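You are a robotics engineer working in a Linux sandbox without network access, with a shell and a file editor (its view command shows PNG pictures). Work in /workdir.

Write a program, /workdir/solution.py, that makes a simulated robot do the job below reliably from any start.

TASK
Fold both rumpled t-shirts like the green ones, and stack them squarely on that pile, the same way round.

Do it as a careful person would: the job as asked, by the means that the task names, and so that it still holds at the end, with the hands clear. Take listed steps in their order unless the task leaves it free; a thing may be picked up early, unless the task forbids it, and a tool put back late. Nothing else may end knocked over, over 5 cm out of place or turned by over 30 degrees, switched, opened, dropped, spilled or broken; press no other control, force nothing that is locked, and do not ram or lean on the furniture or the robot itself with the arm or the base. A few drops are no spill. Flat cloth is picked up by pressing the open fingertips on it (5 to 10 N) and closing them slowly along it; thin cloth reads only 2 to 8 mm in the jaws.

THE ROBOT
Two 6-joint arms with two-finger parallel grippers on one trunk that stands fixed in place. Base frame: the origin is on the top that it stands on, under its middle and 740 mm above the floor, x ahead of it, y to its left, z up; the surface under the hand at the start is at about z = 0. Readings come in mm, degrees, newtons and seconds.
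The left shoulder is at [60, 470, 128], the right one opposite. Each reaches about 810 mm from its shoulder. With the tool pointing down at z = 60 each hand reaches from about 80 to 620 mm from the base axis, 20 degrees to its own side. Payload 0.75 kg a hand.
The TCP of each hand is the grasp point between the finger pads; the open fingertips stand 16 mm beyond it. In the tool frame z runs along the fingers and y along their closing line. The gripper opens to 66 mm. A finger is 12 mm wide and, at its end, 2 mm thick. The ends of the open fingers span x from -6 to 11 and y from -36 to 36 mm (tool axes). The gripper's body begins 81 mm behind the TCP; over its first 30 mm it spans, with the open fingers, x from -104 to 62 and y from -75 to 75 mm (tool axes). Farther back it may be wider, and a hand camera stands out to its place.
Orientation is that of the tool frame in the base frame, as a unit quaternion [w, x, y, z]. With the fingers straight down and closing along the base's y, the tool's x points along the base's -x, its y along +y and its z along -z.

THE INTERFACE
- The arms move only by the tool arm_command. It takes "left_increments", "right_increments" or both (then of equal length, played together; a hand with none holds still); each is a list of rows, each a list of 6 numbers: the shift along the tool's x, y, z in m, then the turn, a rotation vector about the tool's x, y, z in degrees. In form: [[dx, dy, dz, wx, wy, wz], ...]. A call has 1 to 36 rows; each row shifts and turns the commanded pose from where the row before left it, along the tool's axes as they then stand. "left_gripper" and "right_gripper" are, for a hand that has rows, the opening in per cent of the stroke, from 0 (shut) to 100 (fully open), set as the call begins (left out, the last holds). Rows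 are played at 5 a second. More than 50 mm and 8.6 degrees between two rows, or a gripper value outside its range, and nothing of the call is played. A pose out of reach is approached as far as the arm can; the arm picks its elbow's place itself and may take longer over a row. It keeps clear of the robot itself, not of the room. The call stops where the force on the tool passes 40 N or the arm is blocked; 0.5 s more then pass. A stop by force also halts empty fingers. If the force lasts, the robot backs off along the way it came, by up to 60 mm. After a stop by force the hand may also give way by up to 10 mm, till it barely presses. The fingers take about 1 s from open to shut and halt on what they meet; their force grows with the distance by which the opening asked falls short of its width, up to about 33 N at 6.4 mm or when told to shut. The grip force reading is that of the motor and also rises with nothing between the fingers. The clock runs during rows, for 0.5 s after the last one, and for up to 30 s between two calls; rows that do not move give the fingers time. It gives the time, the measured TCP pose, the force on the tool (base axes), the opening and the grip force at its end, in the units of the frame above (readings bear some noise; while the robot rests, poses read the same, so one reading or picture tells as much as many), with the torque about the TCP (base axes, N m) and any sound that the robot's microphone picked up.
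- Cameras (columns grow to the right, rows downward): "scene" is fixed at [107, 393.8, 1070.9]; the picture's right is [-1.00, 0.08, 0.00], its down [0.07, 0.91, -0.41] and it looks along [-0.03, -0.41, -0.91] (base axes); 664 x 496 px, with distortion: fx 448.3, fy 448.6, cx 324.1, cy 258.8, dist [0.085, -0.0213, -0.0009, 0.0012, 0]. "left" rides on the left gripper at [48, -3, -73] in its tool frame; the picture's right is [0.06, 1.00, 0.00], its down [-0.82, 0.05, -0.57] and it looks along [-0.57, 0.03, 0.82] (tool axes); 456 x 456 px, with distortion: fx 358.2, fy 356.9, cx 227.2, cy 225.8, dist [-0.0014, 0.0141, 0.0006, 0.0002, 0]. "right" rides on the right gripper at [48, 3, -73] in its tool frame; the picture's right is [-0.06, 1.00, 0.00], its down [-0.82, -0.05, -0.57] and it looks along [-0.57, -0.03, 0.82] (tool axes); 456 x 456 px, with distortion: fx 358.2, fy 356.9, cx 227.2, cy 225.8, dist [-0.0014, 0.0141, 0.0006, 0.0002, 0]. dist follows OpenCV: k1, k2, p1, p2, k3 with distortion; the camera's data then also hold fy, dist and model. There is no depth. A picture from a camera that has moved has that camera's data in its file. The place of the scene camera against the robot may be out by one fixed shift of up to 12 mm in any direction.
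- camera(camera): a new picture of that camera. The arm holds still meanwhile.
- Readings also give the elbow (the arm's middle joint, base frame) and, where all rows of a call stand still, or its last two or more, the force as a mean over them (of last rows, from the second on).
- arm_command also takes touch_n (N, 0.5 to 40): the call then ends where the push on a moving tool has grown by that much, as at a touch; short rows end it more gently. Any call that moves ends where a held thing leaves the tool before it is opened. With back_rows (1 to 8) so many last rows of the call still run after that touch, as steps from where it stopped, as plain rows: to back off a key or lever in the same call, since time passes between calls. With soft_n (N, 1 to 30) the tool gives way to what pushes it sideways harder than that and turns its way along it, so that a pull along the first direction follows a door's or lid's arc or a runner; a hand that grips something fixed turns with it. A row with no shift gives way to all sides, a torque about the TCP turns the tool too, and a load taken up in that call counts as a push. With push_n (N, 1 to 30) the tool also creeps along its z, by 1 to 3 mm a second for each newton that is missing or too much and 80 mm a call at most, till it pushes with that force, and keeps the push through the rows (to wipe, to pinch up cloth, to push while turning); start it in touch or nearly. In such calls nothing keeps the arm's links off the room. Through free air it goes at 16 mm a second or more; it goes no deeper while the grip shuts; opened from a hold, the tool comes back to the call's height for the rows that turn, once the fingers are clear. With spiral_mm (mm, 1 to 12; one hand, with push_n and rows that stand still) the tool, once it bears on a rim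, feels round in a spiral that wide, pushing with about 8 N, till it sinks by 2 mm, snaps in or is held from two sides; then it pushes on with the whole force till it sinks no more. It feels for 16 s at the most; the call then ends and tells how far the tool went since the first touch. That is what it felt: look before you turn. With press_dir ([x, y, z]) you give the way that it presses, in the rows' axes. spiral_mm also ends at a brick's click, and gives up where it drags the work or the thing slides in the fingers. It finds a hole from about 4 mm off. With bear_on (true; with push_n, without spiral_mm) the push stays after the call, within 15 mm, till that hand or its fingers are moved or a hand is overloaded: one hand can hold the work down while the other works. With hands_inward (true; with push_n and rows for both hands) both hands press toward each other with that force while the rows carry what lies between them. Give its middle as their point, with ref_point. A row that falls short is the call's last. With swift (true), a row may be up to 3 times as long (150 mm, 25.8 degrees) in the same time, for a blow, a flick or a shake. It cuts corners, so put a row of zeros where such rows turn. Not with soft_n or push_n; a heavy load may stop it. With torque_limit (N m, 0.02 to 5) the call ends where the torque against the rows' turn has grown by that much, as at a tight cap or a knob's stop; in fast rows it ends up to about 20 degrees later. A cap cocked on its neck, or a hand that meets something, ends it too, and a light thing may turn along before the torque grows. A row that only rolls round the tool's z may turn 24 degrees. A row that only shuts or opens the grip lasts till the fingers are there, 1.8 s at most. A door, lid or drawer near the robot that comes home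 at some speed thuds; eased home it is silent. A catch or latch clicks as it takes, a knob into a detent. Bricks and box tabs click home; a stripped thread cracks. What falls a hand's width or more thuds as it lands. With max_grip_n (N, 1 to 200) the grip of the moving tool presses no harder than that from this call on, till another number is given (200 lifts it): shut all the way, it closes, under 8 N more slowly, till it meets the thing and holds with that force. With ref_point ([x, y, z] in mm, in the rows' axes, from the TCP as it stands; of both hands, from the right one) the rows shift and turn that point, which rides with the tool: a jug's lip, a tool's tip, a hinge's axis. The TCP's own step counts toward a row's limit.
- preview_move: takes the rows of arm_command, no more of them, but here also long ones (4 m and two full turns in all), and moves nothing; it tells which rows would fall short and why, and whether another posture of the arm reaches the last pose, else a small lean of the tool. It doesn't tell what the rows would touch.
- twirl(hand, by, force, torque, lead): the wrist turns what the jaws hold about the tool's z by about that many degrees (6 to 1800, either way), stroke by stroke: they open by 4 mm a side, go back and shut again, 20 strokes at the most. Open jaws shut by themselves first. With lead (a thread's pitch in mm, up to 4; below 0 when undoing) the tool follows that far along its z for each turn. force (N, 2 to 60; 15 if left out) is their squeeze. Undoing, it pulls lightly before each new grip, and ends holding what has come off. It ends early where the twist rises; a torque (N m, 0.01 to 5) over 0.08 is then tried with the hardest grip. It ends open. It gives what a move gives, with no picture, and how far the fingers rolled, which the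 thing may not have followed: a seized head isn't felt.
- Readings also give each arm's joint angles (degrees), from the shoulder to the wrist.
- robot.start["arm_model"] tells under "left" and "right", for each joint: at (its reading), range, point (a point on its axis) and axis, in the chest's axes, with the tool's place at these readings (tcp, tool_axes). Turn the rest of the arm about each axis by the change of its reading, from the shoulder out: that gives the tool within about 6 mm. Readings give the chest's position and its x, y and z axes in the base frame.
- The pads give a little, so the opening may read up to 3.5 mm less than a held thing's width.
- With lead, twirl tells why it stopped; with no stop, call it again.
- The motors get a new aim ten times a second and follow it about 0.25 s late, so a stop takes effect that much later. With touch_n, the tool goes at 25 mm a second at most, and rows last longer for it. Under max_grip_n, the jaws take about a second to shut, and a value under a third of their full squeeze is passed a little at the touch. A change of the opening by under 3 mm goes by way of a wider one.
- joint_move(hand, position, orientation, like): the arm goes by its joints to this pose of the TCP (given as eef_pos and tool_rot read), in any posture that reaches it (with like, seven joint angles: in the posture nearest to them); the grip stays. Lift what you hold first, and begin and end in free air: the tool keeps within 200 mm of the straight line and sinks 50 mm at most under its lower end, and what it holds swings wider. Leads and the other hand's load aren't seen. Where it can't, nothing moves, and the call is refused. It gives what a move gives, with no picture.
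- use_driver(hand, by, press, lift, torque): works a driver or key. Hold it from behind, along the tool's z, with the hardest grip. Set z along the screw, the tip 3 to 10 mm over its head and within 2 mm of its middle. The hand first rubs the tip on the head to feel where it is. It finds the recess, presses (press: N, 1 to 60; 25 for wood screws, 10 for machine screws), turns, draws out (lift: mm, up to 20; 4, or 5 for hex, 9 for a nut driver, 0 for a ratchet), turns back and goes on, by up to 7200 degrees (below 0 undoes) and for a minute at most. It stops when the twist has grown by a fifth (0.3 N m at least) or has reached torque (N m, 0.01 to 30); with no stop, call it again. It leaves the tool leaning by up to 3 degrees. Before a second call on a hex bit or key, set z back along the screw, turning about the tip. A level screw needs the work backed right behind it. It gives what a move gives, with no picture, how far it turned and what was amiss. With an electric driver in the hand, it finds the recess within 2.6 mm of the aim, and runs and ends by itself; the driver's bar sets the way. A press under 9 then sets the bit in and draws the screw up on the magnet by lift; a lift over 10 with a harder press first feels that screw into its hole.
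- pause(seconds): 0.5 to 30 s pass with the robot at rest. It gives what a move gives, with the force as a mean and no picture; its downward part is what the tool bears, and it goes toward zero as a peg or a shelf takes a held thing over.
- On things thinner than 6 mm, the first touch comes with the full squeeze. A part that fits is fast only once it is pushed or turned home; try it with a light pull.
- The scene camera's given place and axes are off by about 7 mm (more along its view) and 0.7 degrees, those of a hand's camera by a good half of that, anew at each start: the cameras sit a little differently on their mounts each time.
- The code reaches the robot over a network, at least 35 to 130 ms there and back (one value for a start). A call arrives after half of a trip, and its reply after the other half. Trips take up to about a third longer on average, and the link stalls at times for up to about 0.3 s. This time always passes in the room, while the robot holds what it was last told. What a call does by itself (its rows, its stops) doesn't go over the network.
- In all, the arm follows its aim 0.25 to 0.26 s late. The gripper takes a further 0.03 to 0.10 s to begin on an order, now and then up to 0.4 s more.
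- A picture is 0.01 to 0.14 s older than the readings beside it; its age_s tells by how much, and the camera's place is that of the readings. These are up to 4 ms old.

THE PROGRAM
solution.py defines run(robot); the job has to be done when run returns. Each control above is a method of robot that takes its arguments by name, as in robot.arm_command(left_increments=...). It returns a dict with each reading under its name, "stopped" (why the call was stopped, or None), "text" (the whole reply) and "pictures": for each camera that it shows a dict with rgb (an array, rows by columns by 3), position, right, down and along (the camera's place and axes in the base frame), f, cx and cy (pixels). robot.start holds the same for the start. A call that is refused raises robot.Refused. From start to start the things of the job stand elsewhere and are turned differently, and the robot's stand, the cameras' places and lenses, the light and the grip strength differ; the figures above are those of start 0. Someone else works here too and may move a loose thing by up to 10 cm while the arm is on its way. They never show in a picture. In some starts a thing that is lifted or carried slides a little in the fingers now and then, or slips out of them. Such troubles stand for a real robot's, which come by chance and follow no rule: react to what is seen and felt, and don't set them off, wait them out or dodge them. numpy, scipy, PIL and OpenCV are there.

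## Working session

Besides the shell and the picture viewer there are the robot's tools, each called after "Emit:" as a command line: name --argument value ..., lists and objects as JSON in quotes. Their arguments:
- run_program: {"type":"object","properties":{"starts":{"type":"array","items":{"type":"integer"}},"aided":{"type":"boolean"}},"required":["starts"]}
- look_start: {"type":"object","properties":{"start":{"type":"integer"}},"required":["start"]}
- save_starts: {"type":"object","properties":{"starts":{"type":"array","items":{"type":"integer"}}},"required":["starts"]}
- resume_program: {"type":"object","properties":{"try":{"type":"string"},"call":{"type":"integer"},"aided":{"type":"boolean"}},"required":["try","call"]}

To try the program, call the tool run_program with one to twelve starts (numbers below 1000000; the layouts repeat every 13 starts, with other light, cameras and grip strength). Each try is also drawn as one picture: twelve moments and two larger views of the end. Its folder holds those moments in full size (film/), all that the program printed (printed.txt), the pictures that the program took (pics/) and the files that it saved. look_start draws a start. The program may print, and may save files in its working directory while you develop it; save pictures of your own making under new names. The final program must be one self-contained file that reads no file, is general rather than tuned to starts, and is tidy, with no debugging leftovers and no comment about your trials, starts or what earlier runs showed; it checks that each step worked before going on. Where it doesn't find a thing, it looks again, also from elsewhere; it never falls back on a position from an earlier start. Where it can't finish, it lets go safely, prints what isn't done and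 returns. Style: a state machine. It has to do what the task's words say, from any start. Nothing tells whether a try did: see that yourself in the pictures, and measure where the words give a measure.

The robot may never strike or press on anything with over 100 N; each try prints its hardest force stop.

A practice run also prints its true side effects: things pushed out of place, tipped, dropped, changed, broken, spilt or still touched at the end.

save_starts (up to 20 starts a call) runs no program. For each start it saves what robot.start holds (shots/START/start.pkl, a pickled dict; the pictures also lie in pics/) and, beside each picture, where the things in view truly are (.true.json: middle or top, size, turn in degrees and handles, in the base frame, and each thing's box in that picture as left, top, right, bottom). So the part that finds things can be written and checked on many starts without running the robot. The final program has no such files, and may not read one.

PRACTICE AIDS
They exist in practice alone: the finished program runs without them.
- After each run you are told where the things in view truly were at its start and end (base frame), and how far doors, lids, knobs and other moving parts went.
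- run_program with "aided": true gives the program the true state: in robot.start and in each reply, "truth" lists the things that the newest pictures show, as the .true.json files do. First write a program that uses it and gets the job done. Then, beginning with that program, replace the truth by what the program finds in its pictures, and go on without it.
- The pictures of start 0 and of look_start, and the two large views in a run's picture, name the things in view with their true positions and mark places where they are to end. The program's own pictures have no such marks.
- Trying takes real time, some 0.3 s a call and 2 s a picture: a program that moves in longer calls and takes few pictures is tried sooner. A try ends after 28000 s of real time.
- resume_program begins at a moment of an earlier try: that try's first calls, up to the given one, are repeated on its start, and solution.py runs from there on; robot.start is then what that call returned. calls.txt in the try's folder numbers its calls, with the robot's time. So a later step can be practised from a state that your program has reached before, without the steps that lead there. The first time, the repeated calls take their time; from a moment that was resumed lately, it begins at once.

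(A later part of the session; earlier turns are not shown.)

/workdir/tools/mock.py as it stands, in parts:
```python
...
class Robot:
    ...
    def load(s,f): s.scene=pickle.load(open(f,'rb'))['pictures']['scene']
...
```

View /workdir/pics/m1.png

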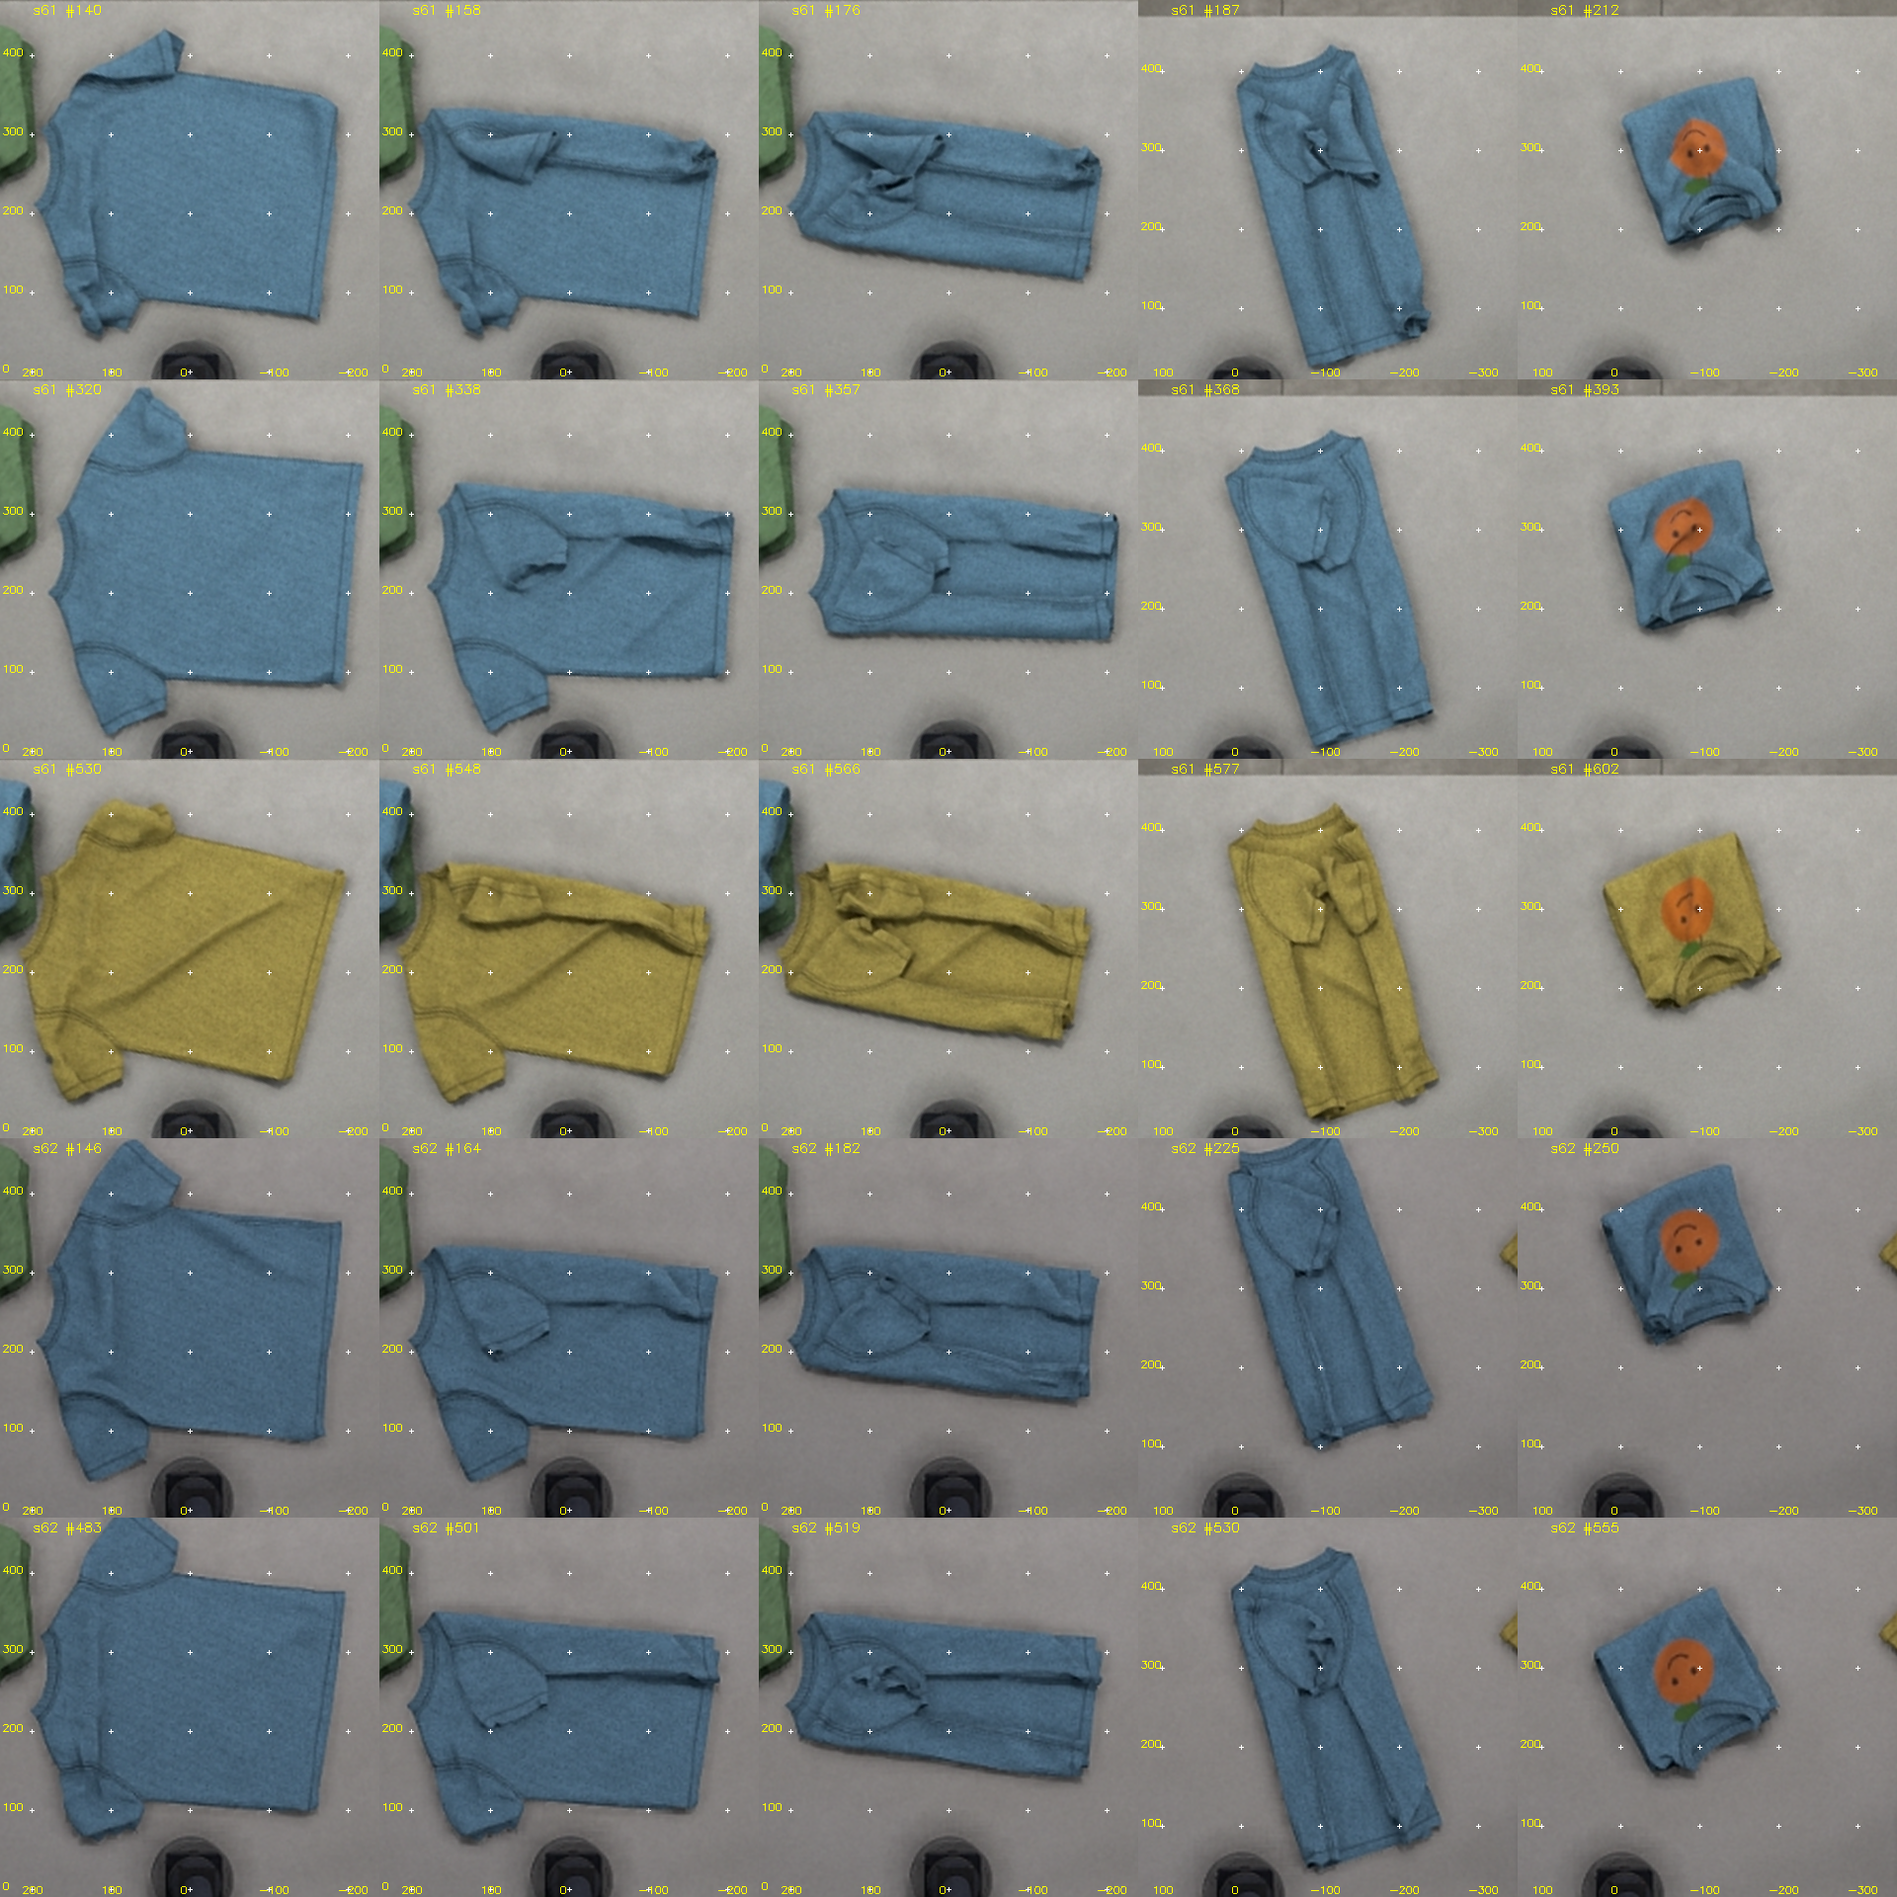

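```bash
cd /workdir && ls runs/020_start61 runs/020_start61/film; ls runs/020_start61/pics | tail -5; cat tools/stk2.py; python3 tools/stk2.py 019 | head -40
```

```text
runs/020_start61:
calls.txt
film
film.png
lags.txt
log.txt
pics
printed.txt
rec
solution.py

runs/020_start61/film:
00_0s.png
01_172s.png
02_348s.png
03_461s.png
04_550s.png
05_635s.png
06_727s.png
07_798s.png
08_823s.png
09_858s.png
10_893s.png
11_927s.png
647_scene.png
658_left.json
658_left.png
660_scene.json
660_scene.png
import pickle,glob,re,sys,numpy as np
for d in sorted(glob.glob(f'/workdir/runs/{sys.argv[1]}_*')):
    pics=[]
    for l in open(d+'/log.txt'):
        m=re.search(r'#(\d+) pic (\w+)',l)
        if m: pics.append((int(m[1]),m[2]))
        if '] aim' in l or '] half' in l: print('     ',l[8:].strip()[:100])
        if '] stacked' in l or '] packet' in l:
            n,c=pics[-1];t=pickle.load(open(f'{d}/rec/{n:03d}_{c}.pkl','rb')).get('truth',[])
            print(d[-7:],n,l[8:].strip())
            t=[x for x in t if 'corners' in x and (x['centre'][1]>200 and x['centre'][2]>30 if 'stacked' in l else abs(x['centre'][1])<200)]
            if not t: continue
            x=max(t,key=lambda x:x['centre'][2]);a=np.radians(float(re.findall(r'-?\d+\.?\d*',l[8:])[2])) if 'packet' in l else np.pi
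            R=np.array([[np.cos(a),np.sin(a)],[-np.sin(a),np.cos(a)]]);o=np.array(x['centre'][:2])
            f=lambda p:np.r_[(R@(np.array(p[:2])-o)).round(),p[2]].astype(int).tolist()
            print('         TRUE',x['name'][:6],np.round(x['centre']).astype(int).tolist(),'top',x['top_z'],'hem',f(x['own_corners'][0]),f(x['own_corners'][1]),'neck',f(x['neck']),'open',x['lies_open'])
      half -189.03 199.98 22.72 drawn 158.97 3.49 {'left': [164.0, 62.0], 'right': [146.0, -68.0]}
      aim left [-3.4, -7.6] [-5.4, -11.6] 1.0 [268.6, 394.8, 75.7, -1.3, 0.9, -0.1]
      aim right [-3.4, -7.6] [-5.4, -25.6] 0.99 [265.0, 205.4, 61.2, -1.2, 41.1, -1.2]
start49 229 packet [278.3, -92.3] -169.1 [192.5, 198.2] 9.93 0.96 None
         TRUE blue t [276, -101, 14] top 39.0 hem [76, 18, 12] [85, -60, 10] neck [104, -22, 8] open 0.31
start49 261 stacked [1.3, 3.7] 0.76 [181.3, 204.7] 15.38 0.96 [[-4.4, 14.7], [2.6, 23.8]] is not the size of the green ones
         TRUE blue t [363, 299, 57] top 89.0 hem [49, -25, 48] [82, -53, 53] neck [98, -24, 42] open 0.31
      half -192.1 203.07 20.0 drawn 160.72 5.31 {'left': [162.0, 68.0], 'right': [148.0, -68.0]}
      aim left [-5.4, -11.6] [-5.4, -11.6] 1.0 [274.8, 395.0, 71.0, -1.4, 1.0, 0.2]
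      aim right [-5.4, -25.6] [-3.4, -25.6] 0.99 [269.0, 195.7, 59.2, -0.7, 36.7, -1.4]
start49 518 packet [281.3, -81.3] -165.62 [184.5, 172.2] 6.48 0.99 None
         TRUE blue t [275, -92, 15] top 38.0 hem [87, 27, 16] [82, -19, 12] neck [95, -10, 10] open 0.27
start49 552 stacked [11.8, -2.3] -0.42 [177.5, 181.6] 12.9 0.98 [[-16.6, 7.4], [11.1, 3.9]] None
         TRUE blue t [347, 298, 58] top 86.0 hem [80, 34, 49] [79, -22, 50] neck [88, -9, 42] open 0.26
      half -189.01 197.22 20.86 drawn 153.8 -7.36 {'left': [161.0, 58.0], 'right': [153.0, -58.0]}
      aim left [5.5, -21.0] [5.5, -23.0] 1.0 [262.9, 399.9, 76.4, 2.6, 1.0, 0.4]
      aim right [5.5, -21.0] [3.5, -33.0] 0.99 [274.3, 217.5, 56.9, 2.8, 43.7, -1.3]
start51 226 packet [256.2, -103.9] -156.07 [182.5, 170.3] 8.47 0.97 None
         TRUE blue t [265, -111, 15] top 40.0 hem [86, 49, 13] [85, -29, 11] neck [92, -14, 8] open 0.27
start51 258 stacked [7.1, -4.1] 3.29 [177.5, 178.5] 13.15 0.97 [[-10.4, 11.9], [10.1, 4.5]] None
         TRUE blue t [349, 304, 57] top 81.0 hem [80, 44, 48] [79, -30, 50] neck [91, 0, 42] open 0.26
      half -187.86 197.86 21.38 drawn 156.86 -3.54 {'left': [156.0, 58.0], 'right': [158.0, -56.0]}
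      aim left [5.5, -23.0] [9.5, -17.0] 0.99 [256.2, 396.9, 103.5, 4.4, 0.4, 0.4]
      aim right [3.5, -33.0] [9.5, -15.0] 1.0 [269.7, 204.3, 85.5, 4.7, 41.7, -1.2]
start51 421 packet [249.7, -105.7] -157.58 [189.8, 170.2] 8.06 0.97 None
         TRUE yellow [263, -112, 14] top 36.0 hem [80, 40, 13] [70, -38, 9] neck [102, 7, 2] open 0.28
start51 453 stacked [-0.7, -16.5] 2.62 [181.7, 165.1] 16.15 0.96 [[-1.1, 19.4], [7.1, -17.2]] None
         TRUE yellow [358, 318, 83] top 111.0 hem [71, 35, 67] [71, -29, 78] neck [91, 7, 51] open 0.26
      half -186.4 197.15 28.0 drawn 163.22 0.86 {'left': [151.0, 69.0], 'right': [145.0, -69.0]}
      aim left [1.9, 9.3] [5.9, 5.3] 1.0 [256.0, 380.4, 77.0, 3.1, 0.5, 0.4]
      aim right [1.9, 9.3] [-0.1, 11.3] 0.99 [270.2, 191.1, 58.7, 3.7, 36.0, -1.5]
start52 212 packet [283.9, -98.5] -163.32 [192.9, 180.7] 13.11 0.98 None
         TRUE blue t [287, -101, 13] top 37.0 hem [74, 45, 10] [64, -46, 9] neck [101, 2, 2] open 0.31
start52 246 stacked [7.5, 11.1] -0.17 [189.9, 185.8] 13.41 0.98 [[-6.1, -4.0], [11.9, 19.1]] None
         TRUE blue t [352, 279, 56] top 82.0 hem [67, 41, 50] [63, -46, 50] neck [100, 2, 42] open 0.29
      half -185.84 197.0 28.0 drawn 159.4 -7.91 {'left': [149.0, 67.0], 'right': [151.0, -69.0]}
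      aim left [5.9, 5.3] [9.9, 7.3] 0.99 [263.7, 366.0, 105.2, 3.2, -3.5, 0.0]
      aim right [-0.1, 11.3] [3.9, 17.3] 0.99 [267.0, 186.1, 91.4, 3.5, 37.5, -1.2]
start52 415 packet [280.6, -106.1] -160.83 [191.2, 187.7] 14.31 0.97 None
         TRUE yellow [287, -109, 14] top 36.0 hem [84, 42, 17] [69, -56, 9] neck [103, 6, 2] open 0.31Exception ignored on flushing sys.stdout:
BrokenPipeError: [Errno 32] Broken pipe
```

```bash
cd /workdir && cat src/a_head.py src/b_arms.py
```

```text
import itertools
import re

import cv2
import numpy as np
from scipy import ndimage, optimize
from scipy.spatial.transform import Rotation

HANDS = ("left", "right")
OTHER = {"left": "right", "right": "left"}
SIDE = {"left": 1.0, "right": -1.0}


class Setback(Exception):
    """A step did not work, so the shirt has to be looked at anew."""


class Missed(Setback):
    """The cloth was not caught and lies much as it did, so the step may be tried again."""


class Blocked(Setback):
    """A move did not get to its end."""


def unit(v):
    v = np.asarray(v, float)
    return v / max(np.linalg.norm(v), 1e-9)


def norm(v):
    return float(np.linalg.norm(v))


def heading(v):
    return float(np.degrees(np.arctan2(v[1], v[0])))


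def towards(degrees):
    return np.array([np.cos(np.radians(degrees)), np.sin(np.radians(degrees))])


def wrap(degrees, period=360.0):
    return (degrees + period / 2) % period - period / 2


def across(v):
    """The vector turned a quarter turn to the left."""
    return np.array([-v[1], v[0]], float)


def turned(points, degrees):
    c, s = towards(degrees)
    return np.asarray(points, float) @ np.array([[c, s], [-s, c]])


# ---------------------------------------------------------------- the arms
# A pose is [x, y, z, yaw, lean, sway] in mm and degrees, and x, y, z is the
# point between the fingertips. Upright, the fingers point down, the hand camera
# looks toward the heading yaw, and the jaws close across that heading. Lean
# tips the fingers away from the arm's shoulder, sway tips them to its left.

UPPER_ARM, FOREARM, HAND_LENGTH, FULL_REACH = 306.0, 300.0, 216.0, 800.0
FINGERTIPS = np.array([2.0, 0.0, 16.0])
STROKE, MARGIN = 66.0, 16.0
HAND_BALLS = np.array([[0, 0, -15, 22], [0, 0, -55, 35], [0, 55, -112, 26], [0, -55, -112, 26], [-82, 0, -115, 28],
                       [-45, 0, -115, 35], [45, 0, -100, 30], [0, 0, -125, 50], [0, 0, -175, 45]], float)


def pose(xy, z, yaw, lean=0.0, sway=0.0):
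    return np.array([xy[0], xy[1], z, yaw, lean, sway], float)


def tipping(lean, sway, bearing):
    x, y = turned([lean, sway], bearing)
    return Rotation.from_rotvec([y, -x, 0.0], degrees=True).as_matrix()


class Arms:
    """Keeps the commanded poses and turns way points into rows."""

    def __init__(self, robot):
        self.robot = robot
        self.reading = robot.start
        chest = np.array(robot.start["chest position"])
        self.shoulder = {h: chest + robot.start["arm_model"][h]["point"][1] for h in HANDS}
        self.aim = {h: self.measured(h) for h in HANDS}
        self.sent = dict(self.aim)
        self.jaws = {h: STROKE for h in HANDS}
        self.obstacle = None

    def axes(self, hand):
        w, x, y, z = self.reading[hand + "_tool_rot"]
        return Rotation.from_quat([x, y, z, w]).as_matrix()

    def tips(self, hand):
        return self.reading[hand + "_eef_pos"] + self.axes(hand) @ FINGERTIPS

    def opening(self, hand):
        return self.reading[hand + "_opening"]

    def push(self, hand):
        return self.reading[hand + "_contact_force"][2]

    def bearing(self, hand, xy):
        return heading(np.asarray(xy[:2]) - self.shoulder[hand][:2])

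    def radius(self, hand, xy):
        return norm(np.asarray(xy[:2]) - self.shoulder[hand][:2])

    def tool_axes(self, hand, p):
        spin = Rotation.from_euler("z", p[3], degrees=True).as_matrix()
        return tipping(p[4], p[5], self.bearing(hand, p)) @ spin @ np.diag([-1.0, 1.0, -1.0])

    def measured(self, hand):
        tips, axes = self.tips(hand), self.axes(hand)
        bearing = self.bearing(hand, tips)
        lean, sway = turned(unit(axes[:2, 2]), -bearing) * np.degrees(np.arccos(np.clip(-axes[2, 2], -1, 1)))
        yaw = heading(-(tipping(lean, sway, bearing).T @ axes)[:, 0])
        by_joints = bearing + SIDE[hand] * self.reading[hand + "_joint angles"][6]
        return pose(tips, tips[2], by_joints + wrap(yaw - by_joints), lean, sway)

    def lag(self, hand):
        """How far the soft joints have left the hand short of its commanded pose."""
        most = np.array([22.0, 22.0, 42.0, 5.0, 5.0, 5.0])
        return np.clip(self.sent[hand] - self.measured(hand), -most, most)

    def resync(self, hand):
        """Stops and presses shift the robot's commanded pose; at rest in free air it lies just above the reading."""
        self.sent[hand] = self.measured(hand) + [0, 0, 5, 0, 0, 0]

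    def links(self, hand, p, leans):
        """For the pose with each of these leans: the fingers' direction, and the wrist and elbow from the shoulder."""
        tilt = np.radians(turned(np.c_[leans, np.full(len(leans), p[5])], self.bearing(hand, p)))
        angle = np.linalg.norm(tilt, axis=1)
        fingers = np.c_[tilt * np.sinc(angle / np.pi)[:, None], -np.cos(angle)]
        wrist = p[:3] - HAND_LENGTH * fingers - self.shoulder[hand]
        span = np.linalg.norm(wrist, axis=1)
        radius = np.linalg.norm(wrist[:, :2], axis=1)
        bend = np.arccos(np.clip((UPPER_ARM ** 2 + span ** 2 - FOREARM ** 2) / (2 * UPPER_ARM * span), -1, 1))
        pitch = np.arctan2(radius, wrist[:, 2]) - bend
        return fingers, wrist, UPPER_ARM * np.c_[wrist[:, :2] * (np.sin(pitch) / radius)[:, None], np.cos(pitch)]

    def strain(self, hand, p, leans):
        """How far (mm or degrees) the pose, with each of these leans, is beyond what the arm does with ease."""
        fingers, wrist, elbow = self.links(hand, p, leans)
        out = wrist[:, :2] / np.linalg.norm(wrist[:, :2], axis=1)[:, None]
        wrist_bend = np.degrees(np.arccos(np.clip(((wrist - elbow) * fingers).sum(1) / FOREARM, -1, 1)))
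        # The back of the upper arm stays over the table, since walls may stand beyond it.
        behind = np.maximum(25 - 0.96 * (elbow[:, :2] * out).sum(1) + 0.19 * elbow[:, 2], 0)
        beside = behind * np.abs(out[:, 1]) + 55 * np.abs(out[:, 0])
        ahead = wrist[:, :2] @ towards(self.bearing(hand, p))
        span = np.linalg.norm(wrist, axis=1)
        # A straight wrist cannot steer the hand, so the fingers always point lower than the forearm.
        droop = np.degrees(np.arcsin(np.clip((wrist - elbow)[:, 2] / FOREARM, -1, 1)) - np.arcsin(fingers[:, 2]))
        return np.max([span - 580, 150 - ahead, wrist_bend - 118, 5 * (13 - droop), behind - 200, beside - 105, 0 * span], axis=0)

    def forearm_roll(self, hand, p):
        fingers, wrist, elbow = (v[0] for v in self.links(hand, p, [p[4]]))
        left = np.r_[across(unit(wrist[:2])), 0.0]
        return abs(heading([fingers @ np.cross(left, unit(wrist - elbow)), fingers @ left]))

    def balls(self, hand, p):
        """The arm in this pose as a row of balls: x, y, z and radius."""
        _, wrist, elbow = (v[0] for v in self.links(hand, p, [p[4]]))
        arm = self.shoulder[hand] + np.vstack([np.linspace(wrist, elbow, 7), np.linspace(elbow, np.zeros(3), 7)])
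        return np.vstack([np.c_[p[:3] + HAND_BALLS[:, :3] @ self.tool_axes(hand, p).T, HAND_BALLS[:, 3]],
                          np.c_[arm, np.full(len(arm), 42.0)]])

    def clearance(self, poses):
        """The least gap between the arms in these poses, and between them and the trunk."""
        balls = [self.balls(hand, p) for hand, p in poses.items()]
        gaps = [np.min(np.linalg.norm(b[:, :2], axis=1) - b[:, 3] - np.where(b[:, 2] < 50, 52, 22)) for b in balls]
        if len(balls) == 2:
            a, b = balls
            gaps.append(np.min(np.linalg.norm(a[:, None, :3] - b[:, :3], axis=2) - a[:, None, 3] - b[:, 3]) - 12)
        return min(gaps)

    def crowding(self, hand, p):
        """How deep the hand in this pose would be in the obstacle."""
        balls = self.balls(hand, p)
        return max(0.0, np.max(balls[:, 3] - self.obstacle.distance(balls[:, :3]))) if self.obstacle else 0.0

    def nearest_hand(self, xy):
        return min(HANDS, key=lambda h: self.radius(h, xy))

    def tipped(self, hand, xy, z, yaw, tilt):
        """The pose in which the fingers are tipped toward the direction of tilt, by as many degrees as it is long."""
        return pose(xy, z, yaw, *turned(tilt, -self.bearing(hand, xy)))

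    def tilt(self, hand):
        return turned(self.aim[hand][4:], self.bearing(hand, self.aim[hand]))

    def postures(self, hand, xy, level, closing, care, slant, twists=(-100, 100)):
        """Poses at this place, best first, each with what speaks against it.

        The jaws should close along the heading closing; care tells how much that matters.
        The line from one fingertip to the other rises toward that heading by slant degrees.
        """
        bearing = self.bearing(hand, xy)
        found = []
        for twist in [0.0, *(wrap(closing + 90 - bearing) + np.arange(-360, 361, 15))]:
            awry = wrap(bearing + twist + 90 - closing, 180.0)
            for pitch in range(-40, 61, 10) if twists[0] <= twist <= twists[1] else ():
                tilt = pitch * towards(bearing + twist) + slant * towards(closing + awry)
                p = self.tipped(hand, xy, level + 22.0, bearing + twist, tilt)
                if self.strain(hand, p, [p[4]])[0] == 0 and (abs(p[5]) < 1 or self.forearm_roll(hand, p) < 50):
                    crowding = self.crowding(hand, p - [0, 0, 15, 0, 0, 0])
                    found.append((care * awry ** 2 + pitch ** 2 + 0.05 * twist ** 2 + 8 * crowding ** 2, p))
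        return sorted((f for f in found if self.clearance({hand: f[1]}) > MARGIN), key=lambda f: f[0])

    def best_postures(self, options):
        """Of each hand's postures, those that go best together, with their cost; None if none do."""
        for choice in sorted(itertools.product(*options.values()), key=lambda c: sum(f[0] for f in c))[:3000]:
            poses = {hand: f[1] for hand, f in zip(options, choice)}
            raised = {hand: p + [0, 0, 100, 0, 0, 0] for hand, p in poses.items()}
            if self.clearance({**self.sent, **poses}) > MARGIN and self.clearance({**self.sent, **raised}) > 0:
                return poses, sum(f[0] for f in choice)
        return None, np.inf

    def within_reach(self, hand, p):
        """The pose, with its lean changed as little as it takes for the arm to get there."""
        out = p[:3] - self.shoulder[hand]
        p = p - np.r_[unit(out[:2]) * max(0.0, norm(out) - FULL_REACH), 0, 0, 0, 0]
        leans = p[4] + np.arange(-120.0, 120.5, 0.5)
        leans = leans[(leans > -50) & (leans < 115)]
        best = np.argmin(self.strain(hand, p, leans) * 100 + np.abs(leans - p[4]))
        return np.r_[p[:4], leans[best], p[5]]

    def can_follow(self, ways):
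        """Whether the hands can go through these way points without meeting anything or twisting too far."""
        for points in zip(*(np.concatenate([np.linspace(a, b, 5) for a, b in zip(w, w[1:])]) for w in ways.values())):
            poses = {h: self.within_reach(h, p) for h, p in zip(ways, points)}
            if self.clearance(poses) < -8 or any(abs(p[3] - self.bearing(h, p)) > 160 for h, p in poses.items()):
                return False
        return True

    def between(self, hand, a, b, share, swing):
        p = a + (b - a) * share
        if swing:
            radius = self.radius(hand, a) * (1 - share) + self.radius(hand, b) * share
            bearing = self.bearing(hand, a) * (1 - share) + self.bearing(hand, b) * share
            p[:2] = self.shoulder[hand][:2] + radius * towards(bearing)
        return self.within_reach(hand, p)

    def plan(self, ways, speed, swing):
        """Poses, one a row, that take the hands through their way points in step."""
        rows = {h: [] for h in ways}
        start = dict(self.aim)
        shares = np.linspace(0, 1, 13)
        for ends in zip(*ways.values()):
            ends = dict(zip(ways, ends))
            cost = np.full(len(shares) - 1, 1e-6)
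            for h in ways:
                steps = np.diff([self.between(h, start[h], ends[h], s, swing) for s in shares], axis=0)
                cost = np.max([cost, np.linalg.norm(steps[:, :3], axis=1) / (speed / 5),
                               np.linalg.norm(steps[:, 3:], axis=1) / max(7.5, speed / 32)], axis=0)
            total = np.r_[0, np.cumsum(cost)]
            count = max(1, int(np.ceil(total[-1] - 0.02)))
            for share in np.interp(np.linspace(0, total[-1], count + 1)[1:], total, shares):
                for h in ways:
                    rows[h].append(self.between(h, start[h], ends[h], share, swing))
            start.update(ends)
        return rows

    def clearance_on(self, ways, swing=False):
        rows = self.plan(ways, 200.0, swing)
        return min(self.clearance({**self.sent, **dict(zip(rows, poses))}) for poses in zip(*rows.values()))

    def increments(self, rows, most_shift, most_turn):
        """Rows for arm_command; a step that is too long for one row is split."""
        out = {h: [] for h in rows}
        last = dict(self.sent)
        for poses in zip(*rows.values()):
            steps = {}
            for h, p in zip(rows, poses):
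                old, new = self.tool_axes(h, last[h]), self.tool_axes(h, p)
                steps[h] = (old, p[:3] - last[h][:3] - (new - old) @ FINGERTIPS,
                            Rotation.from_matrix(old.T @ new).as_rotvec(degrees=True))
                last[h] = p
            parts = 1 + int(max(max(norm(s) / most_shift, norm(t) / most_turn) for _, s, t in steps.values()))
            for h, (axes, shift, turn) in steps.items():
                for _ in range(parts):
                    out[h].append(np.r_[axes.T @ shift / 1000 / parts, turn / parts].tolist())
                    axes = axes @ Rotation.from_rotvec(turn / parts, degrees=True).as_matrix()
        return out

    def move(self, ways, speed=230.0, swing=False, jaws=None, wait=0, **options):
        """Takes each hand through its way point or list of them; jaws gives openings in mm.

        Tells whether a touch that was asked for ended the move, and raises Blocked if anything else did.
        """
        ways = {h: np.atleast_2d(w).astype(float) for h, w in ways.items()}
        poses = self.plan(ways, speed, swing)
        scale = 3 if options.get("swift") else 1
        rows = self.increments(poses, 49.8 * scale, 8.55 * scale)
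        before = dict(self.sent)
        for h in ways:
            rows[h] += [[0.0] * 6] * wait
            self.aim[h], self.sent[h] = ways[h][-1], poses[h][-1]
            if jaws and h in jaws:
                self.jaws[h] = jaws[h]
                options[h + "_gripper"] = float(np.clip(100 * jaws[h] / STROKE, 0, 100))
        for first in range(0, len(next(iter(rows.values()))), 36):
            part = {h + "_increments": r[first:first + 36] for h, r in rows.items()}
            self.reading = self.robot.arm_command(**part, **options)
            why = self.reading["stopped"]
            if why and "as was asked" in why:
                for h in ways:
                    self.aim[h] = self.sent[h] = self.nearest_on_way(h, [before[h]] + poses[h])
                return True
            shortfalls = re.findall(r"(\w+) hand out of reach.*?short by ([\d.]+) mm and ([\d.]+) deg", self.reading["text"])
            if why or any(max(float(mm), float(degrees)) > 20 for _, mm, degrees in shortfalls):
                for h in ways:
                    self.aim[h] = self.sent[h] = self.measured(h)
                raise Blocked(why or "a pose was out of reach")
            for hand, _, _ in shortfalls:
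                self.resync(hand)
        return False

    def nearest_on_way(self, hand, way):
        dense = np.concatenate([np.linspace(a, b, 30) for a, b in zip(way, way[1:])])
        return dense[np.argmin(np.linalg.norm(dense[:, :3] - self.tips(hand), axis=1))]

    def stay(self, hands, **options):
        return self.move({h: self.aim[h] for h in hands}, **options)

    def shifted(self, hand, xy=(0.0, 0.0), z=0.0, tilt=(0.0, 0.0)):
        return self.aim[hand] + np.r_[xy[:2], z, 0.0, turned(tilt, -self.bearing(hand, self.aim[hand]))]

    def at_height(self, hand, z):
        return self.shifted(hand, z=z - self.aim[hand][2])
```

View /workdir/runs/020_start66/film.png

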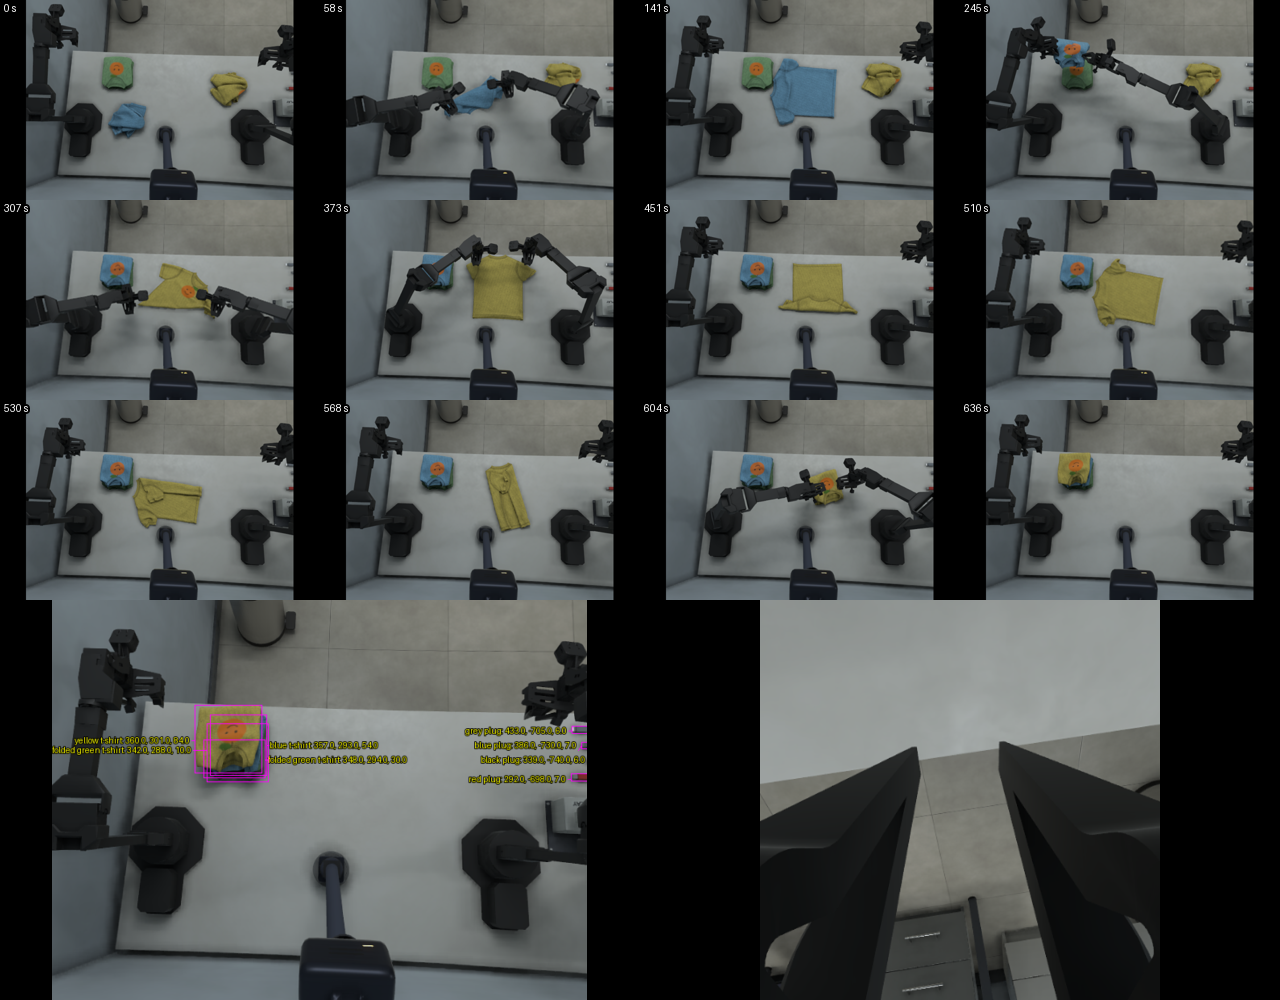

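```bash
cd /workdir && python3 - <<'E'
import pickle,glob
for f in ['runs/019_start52/rec/448_left.pkl','runs/019_start52/rec/246_left.pkl','runs/019_start52/rec/000_start.pkl']:
    for t in pickle.load(open(f,'rb'))['truth']: 
        if 'shirt' in t['name'] or 'pile' in t['name']: print(t)
    print()
E
```

```text
{'name': 'yellow t-shirt', 'centre': [354.0, 278.0, 79.0], 'corners': [[428.0, 185.0, 78.0], [437.0, 369.0, 82.0], [254.0, 343.0, 75.0], [264.0, 192.0, 71.0]], 'top_z': 107.0, 'own_corners': [[275.0, 241.0, 68.0], [292.0, 327.0, 68.0], [334.0, 284.0, 66.0], [373.0, 288.0, 74.0]], 'lies_open': 0.29, 'neck': [265.0, 268.0, 45.0]}
{'name': 'blue t-shirt', 'centre': [351.0, 279.0, 53.0], 'corners': [[433.0, 187.0, 42.0], [435.0, 371.0, 46.0], [253.0, 365.0, 63.0], [262.0, 196.0, 43.0]], 'top_z': 74.0, 'own_corners': [[283.0, 237.0, 48.0], [288.0, 325.0, 49.0], [318.0, 260.0, 46.0], [359.0, 265.0, 61.0]], 'lies_open': 0.3, 'neck': [250.0, 277.0, 42.0]}
{'name': 'folded green t-shirt', 'centre': [342.0, 290.0, 10.0], 'size': [180.0, 199.0, 20.0], 'yaw': 88.0, 'tilt': 0, 'foot_top_z': [-2.0, 22.0]}

{'name': 'yellow t-shirt', 'centre': [347.0, -459.0, 20.0], 'corners': [[452.0, -427.0, 5.0], [370.0, -354.0, 8.0], [236.0, -454.0, 11.0], [329.0, -566.0, 5.0]], 'top_z': 54.0, 'own_corners': [[374.0, -443.0, 8.0], [387.0, -459.0, 2.0], [351.0, -387.0, 4.0], [393.0, -512.0, 1.0]], 'lies_open': 0.25, 'neck': [286.0, -453.0, 4.0]}
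{'name': 'blue t-shirt', 'centre': [352.0, 279.0, 56.0], 'corners': [[432.0, 186.0, 45.0], [436.0, 371.0, 56.0], [253.0, 366.0, 62.0], [263.0, 197.0, 52.0]], 'top_z': 82.0, 'own_corners': [[285.0, 238.0, 50.0], [289.0, 325.0, 50.0], [318.0, 260.0, 46.0], [361.0, 266.0, 67.0]], 'lies_open': 0.29, 'neck': [252.0, 277.0, 42.0]}
{'name': 'folded green t-shirt', 'centre': [348.0, 295.0, 30.0], 'size': [180.0, 199.0, 20.0], 'yaw': 91.0, 'tilt': 0, 'foot_top_z': [20.0, 41.0]}
{'name': 'folded green t-shirt', 'centre': [342.0, 290.0, 10.0], 'size': [180.0, 199.0, 20.0], 'yaw': 88.0, 'tilt': 0, 'foot_top_z': [-2.0, 22.0]}

{'name': 'yellow t-shirt', 'centre': [265.0, -373.0, 22.0], 'corners': [[346.0, -427.0, 10.0], [272.0, -267.0, 14.0], [164.0, -334.0, 12.0], [263.0, -480.0, 14.0]], 'top_z': 60.0, 'own_corners': [[300.0, -359.0, 6.0], [317.0, -372.0, 2.0], [253.0, -318.0, 3.0], [328.0, -432.0, 1.0]], 'lies_open': 0.25, 'neck': [220.0, -383.0, 4.0]}
{'name': 'blue t-shirt', 'centre': [33.0, 242.0, 22.0], 'corners': [[154.0, 205.0, 2.0], [93.0, 323.0, 7.0], [-55.0, 313.0, 13.0], [-40.0, 180.0, 4.0]], 'top_z': 60.0, 'own_corners': [[116.0, 265.0, 2.0], [22.0, 325.0, 1.0], [-33.0, 300.0, 1.0], [144.0, 197.0, 1.0]], 'lies_open': 0.25, 'neck': [-28.0, 232.0, 2.0]}
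{'name': 'folded green t-shirt', 'centre': [350.0, 294.0, 30.0], 'size': [180.0, 199.0, 20.0], 'yaw': 91.0, 'tilt': 0, 'foot_top_z': [20.0, 41.0]}
{'name': 'folded green t-shirt', 'centre': [344.0, 289.0, 10.0], 'size': [180.0, 199.0, 20.0], 'yaw': 89.0, 'tilt': 0, 'foot_top_z': [-2.0, 22.0]}
```

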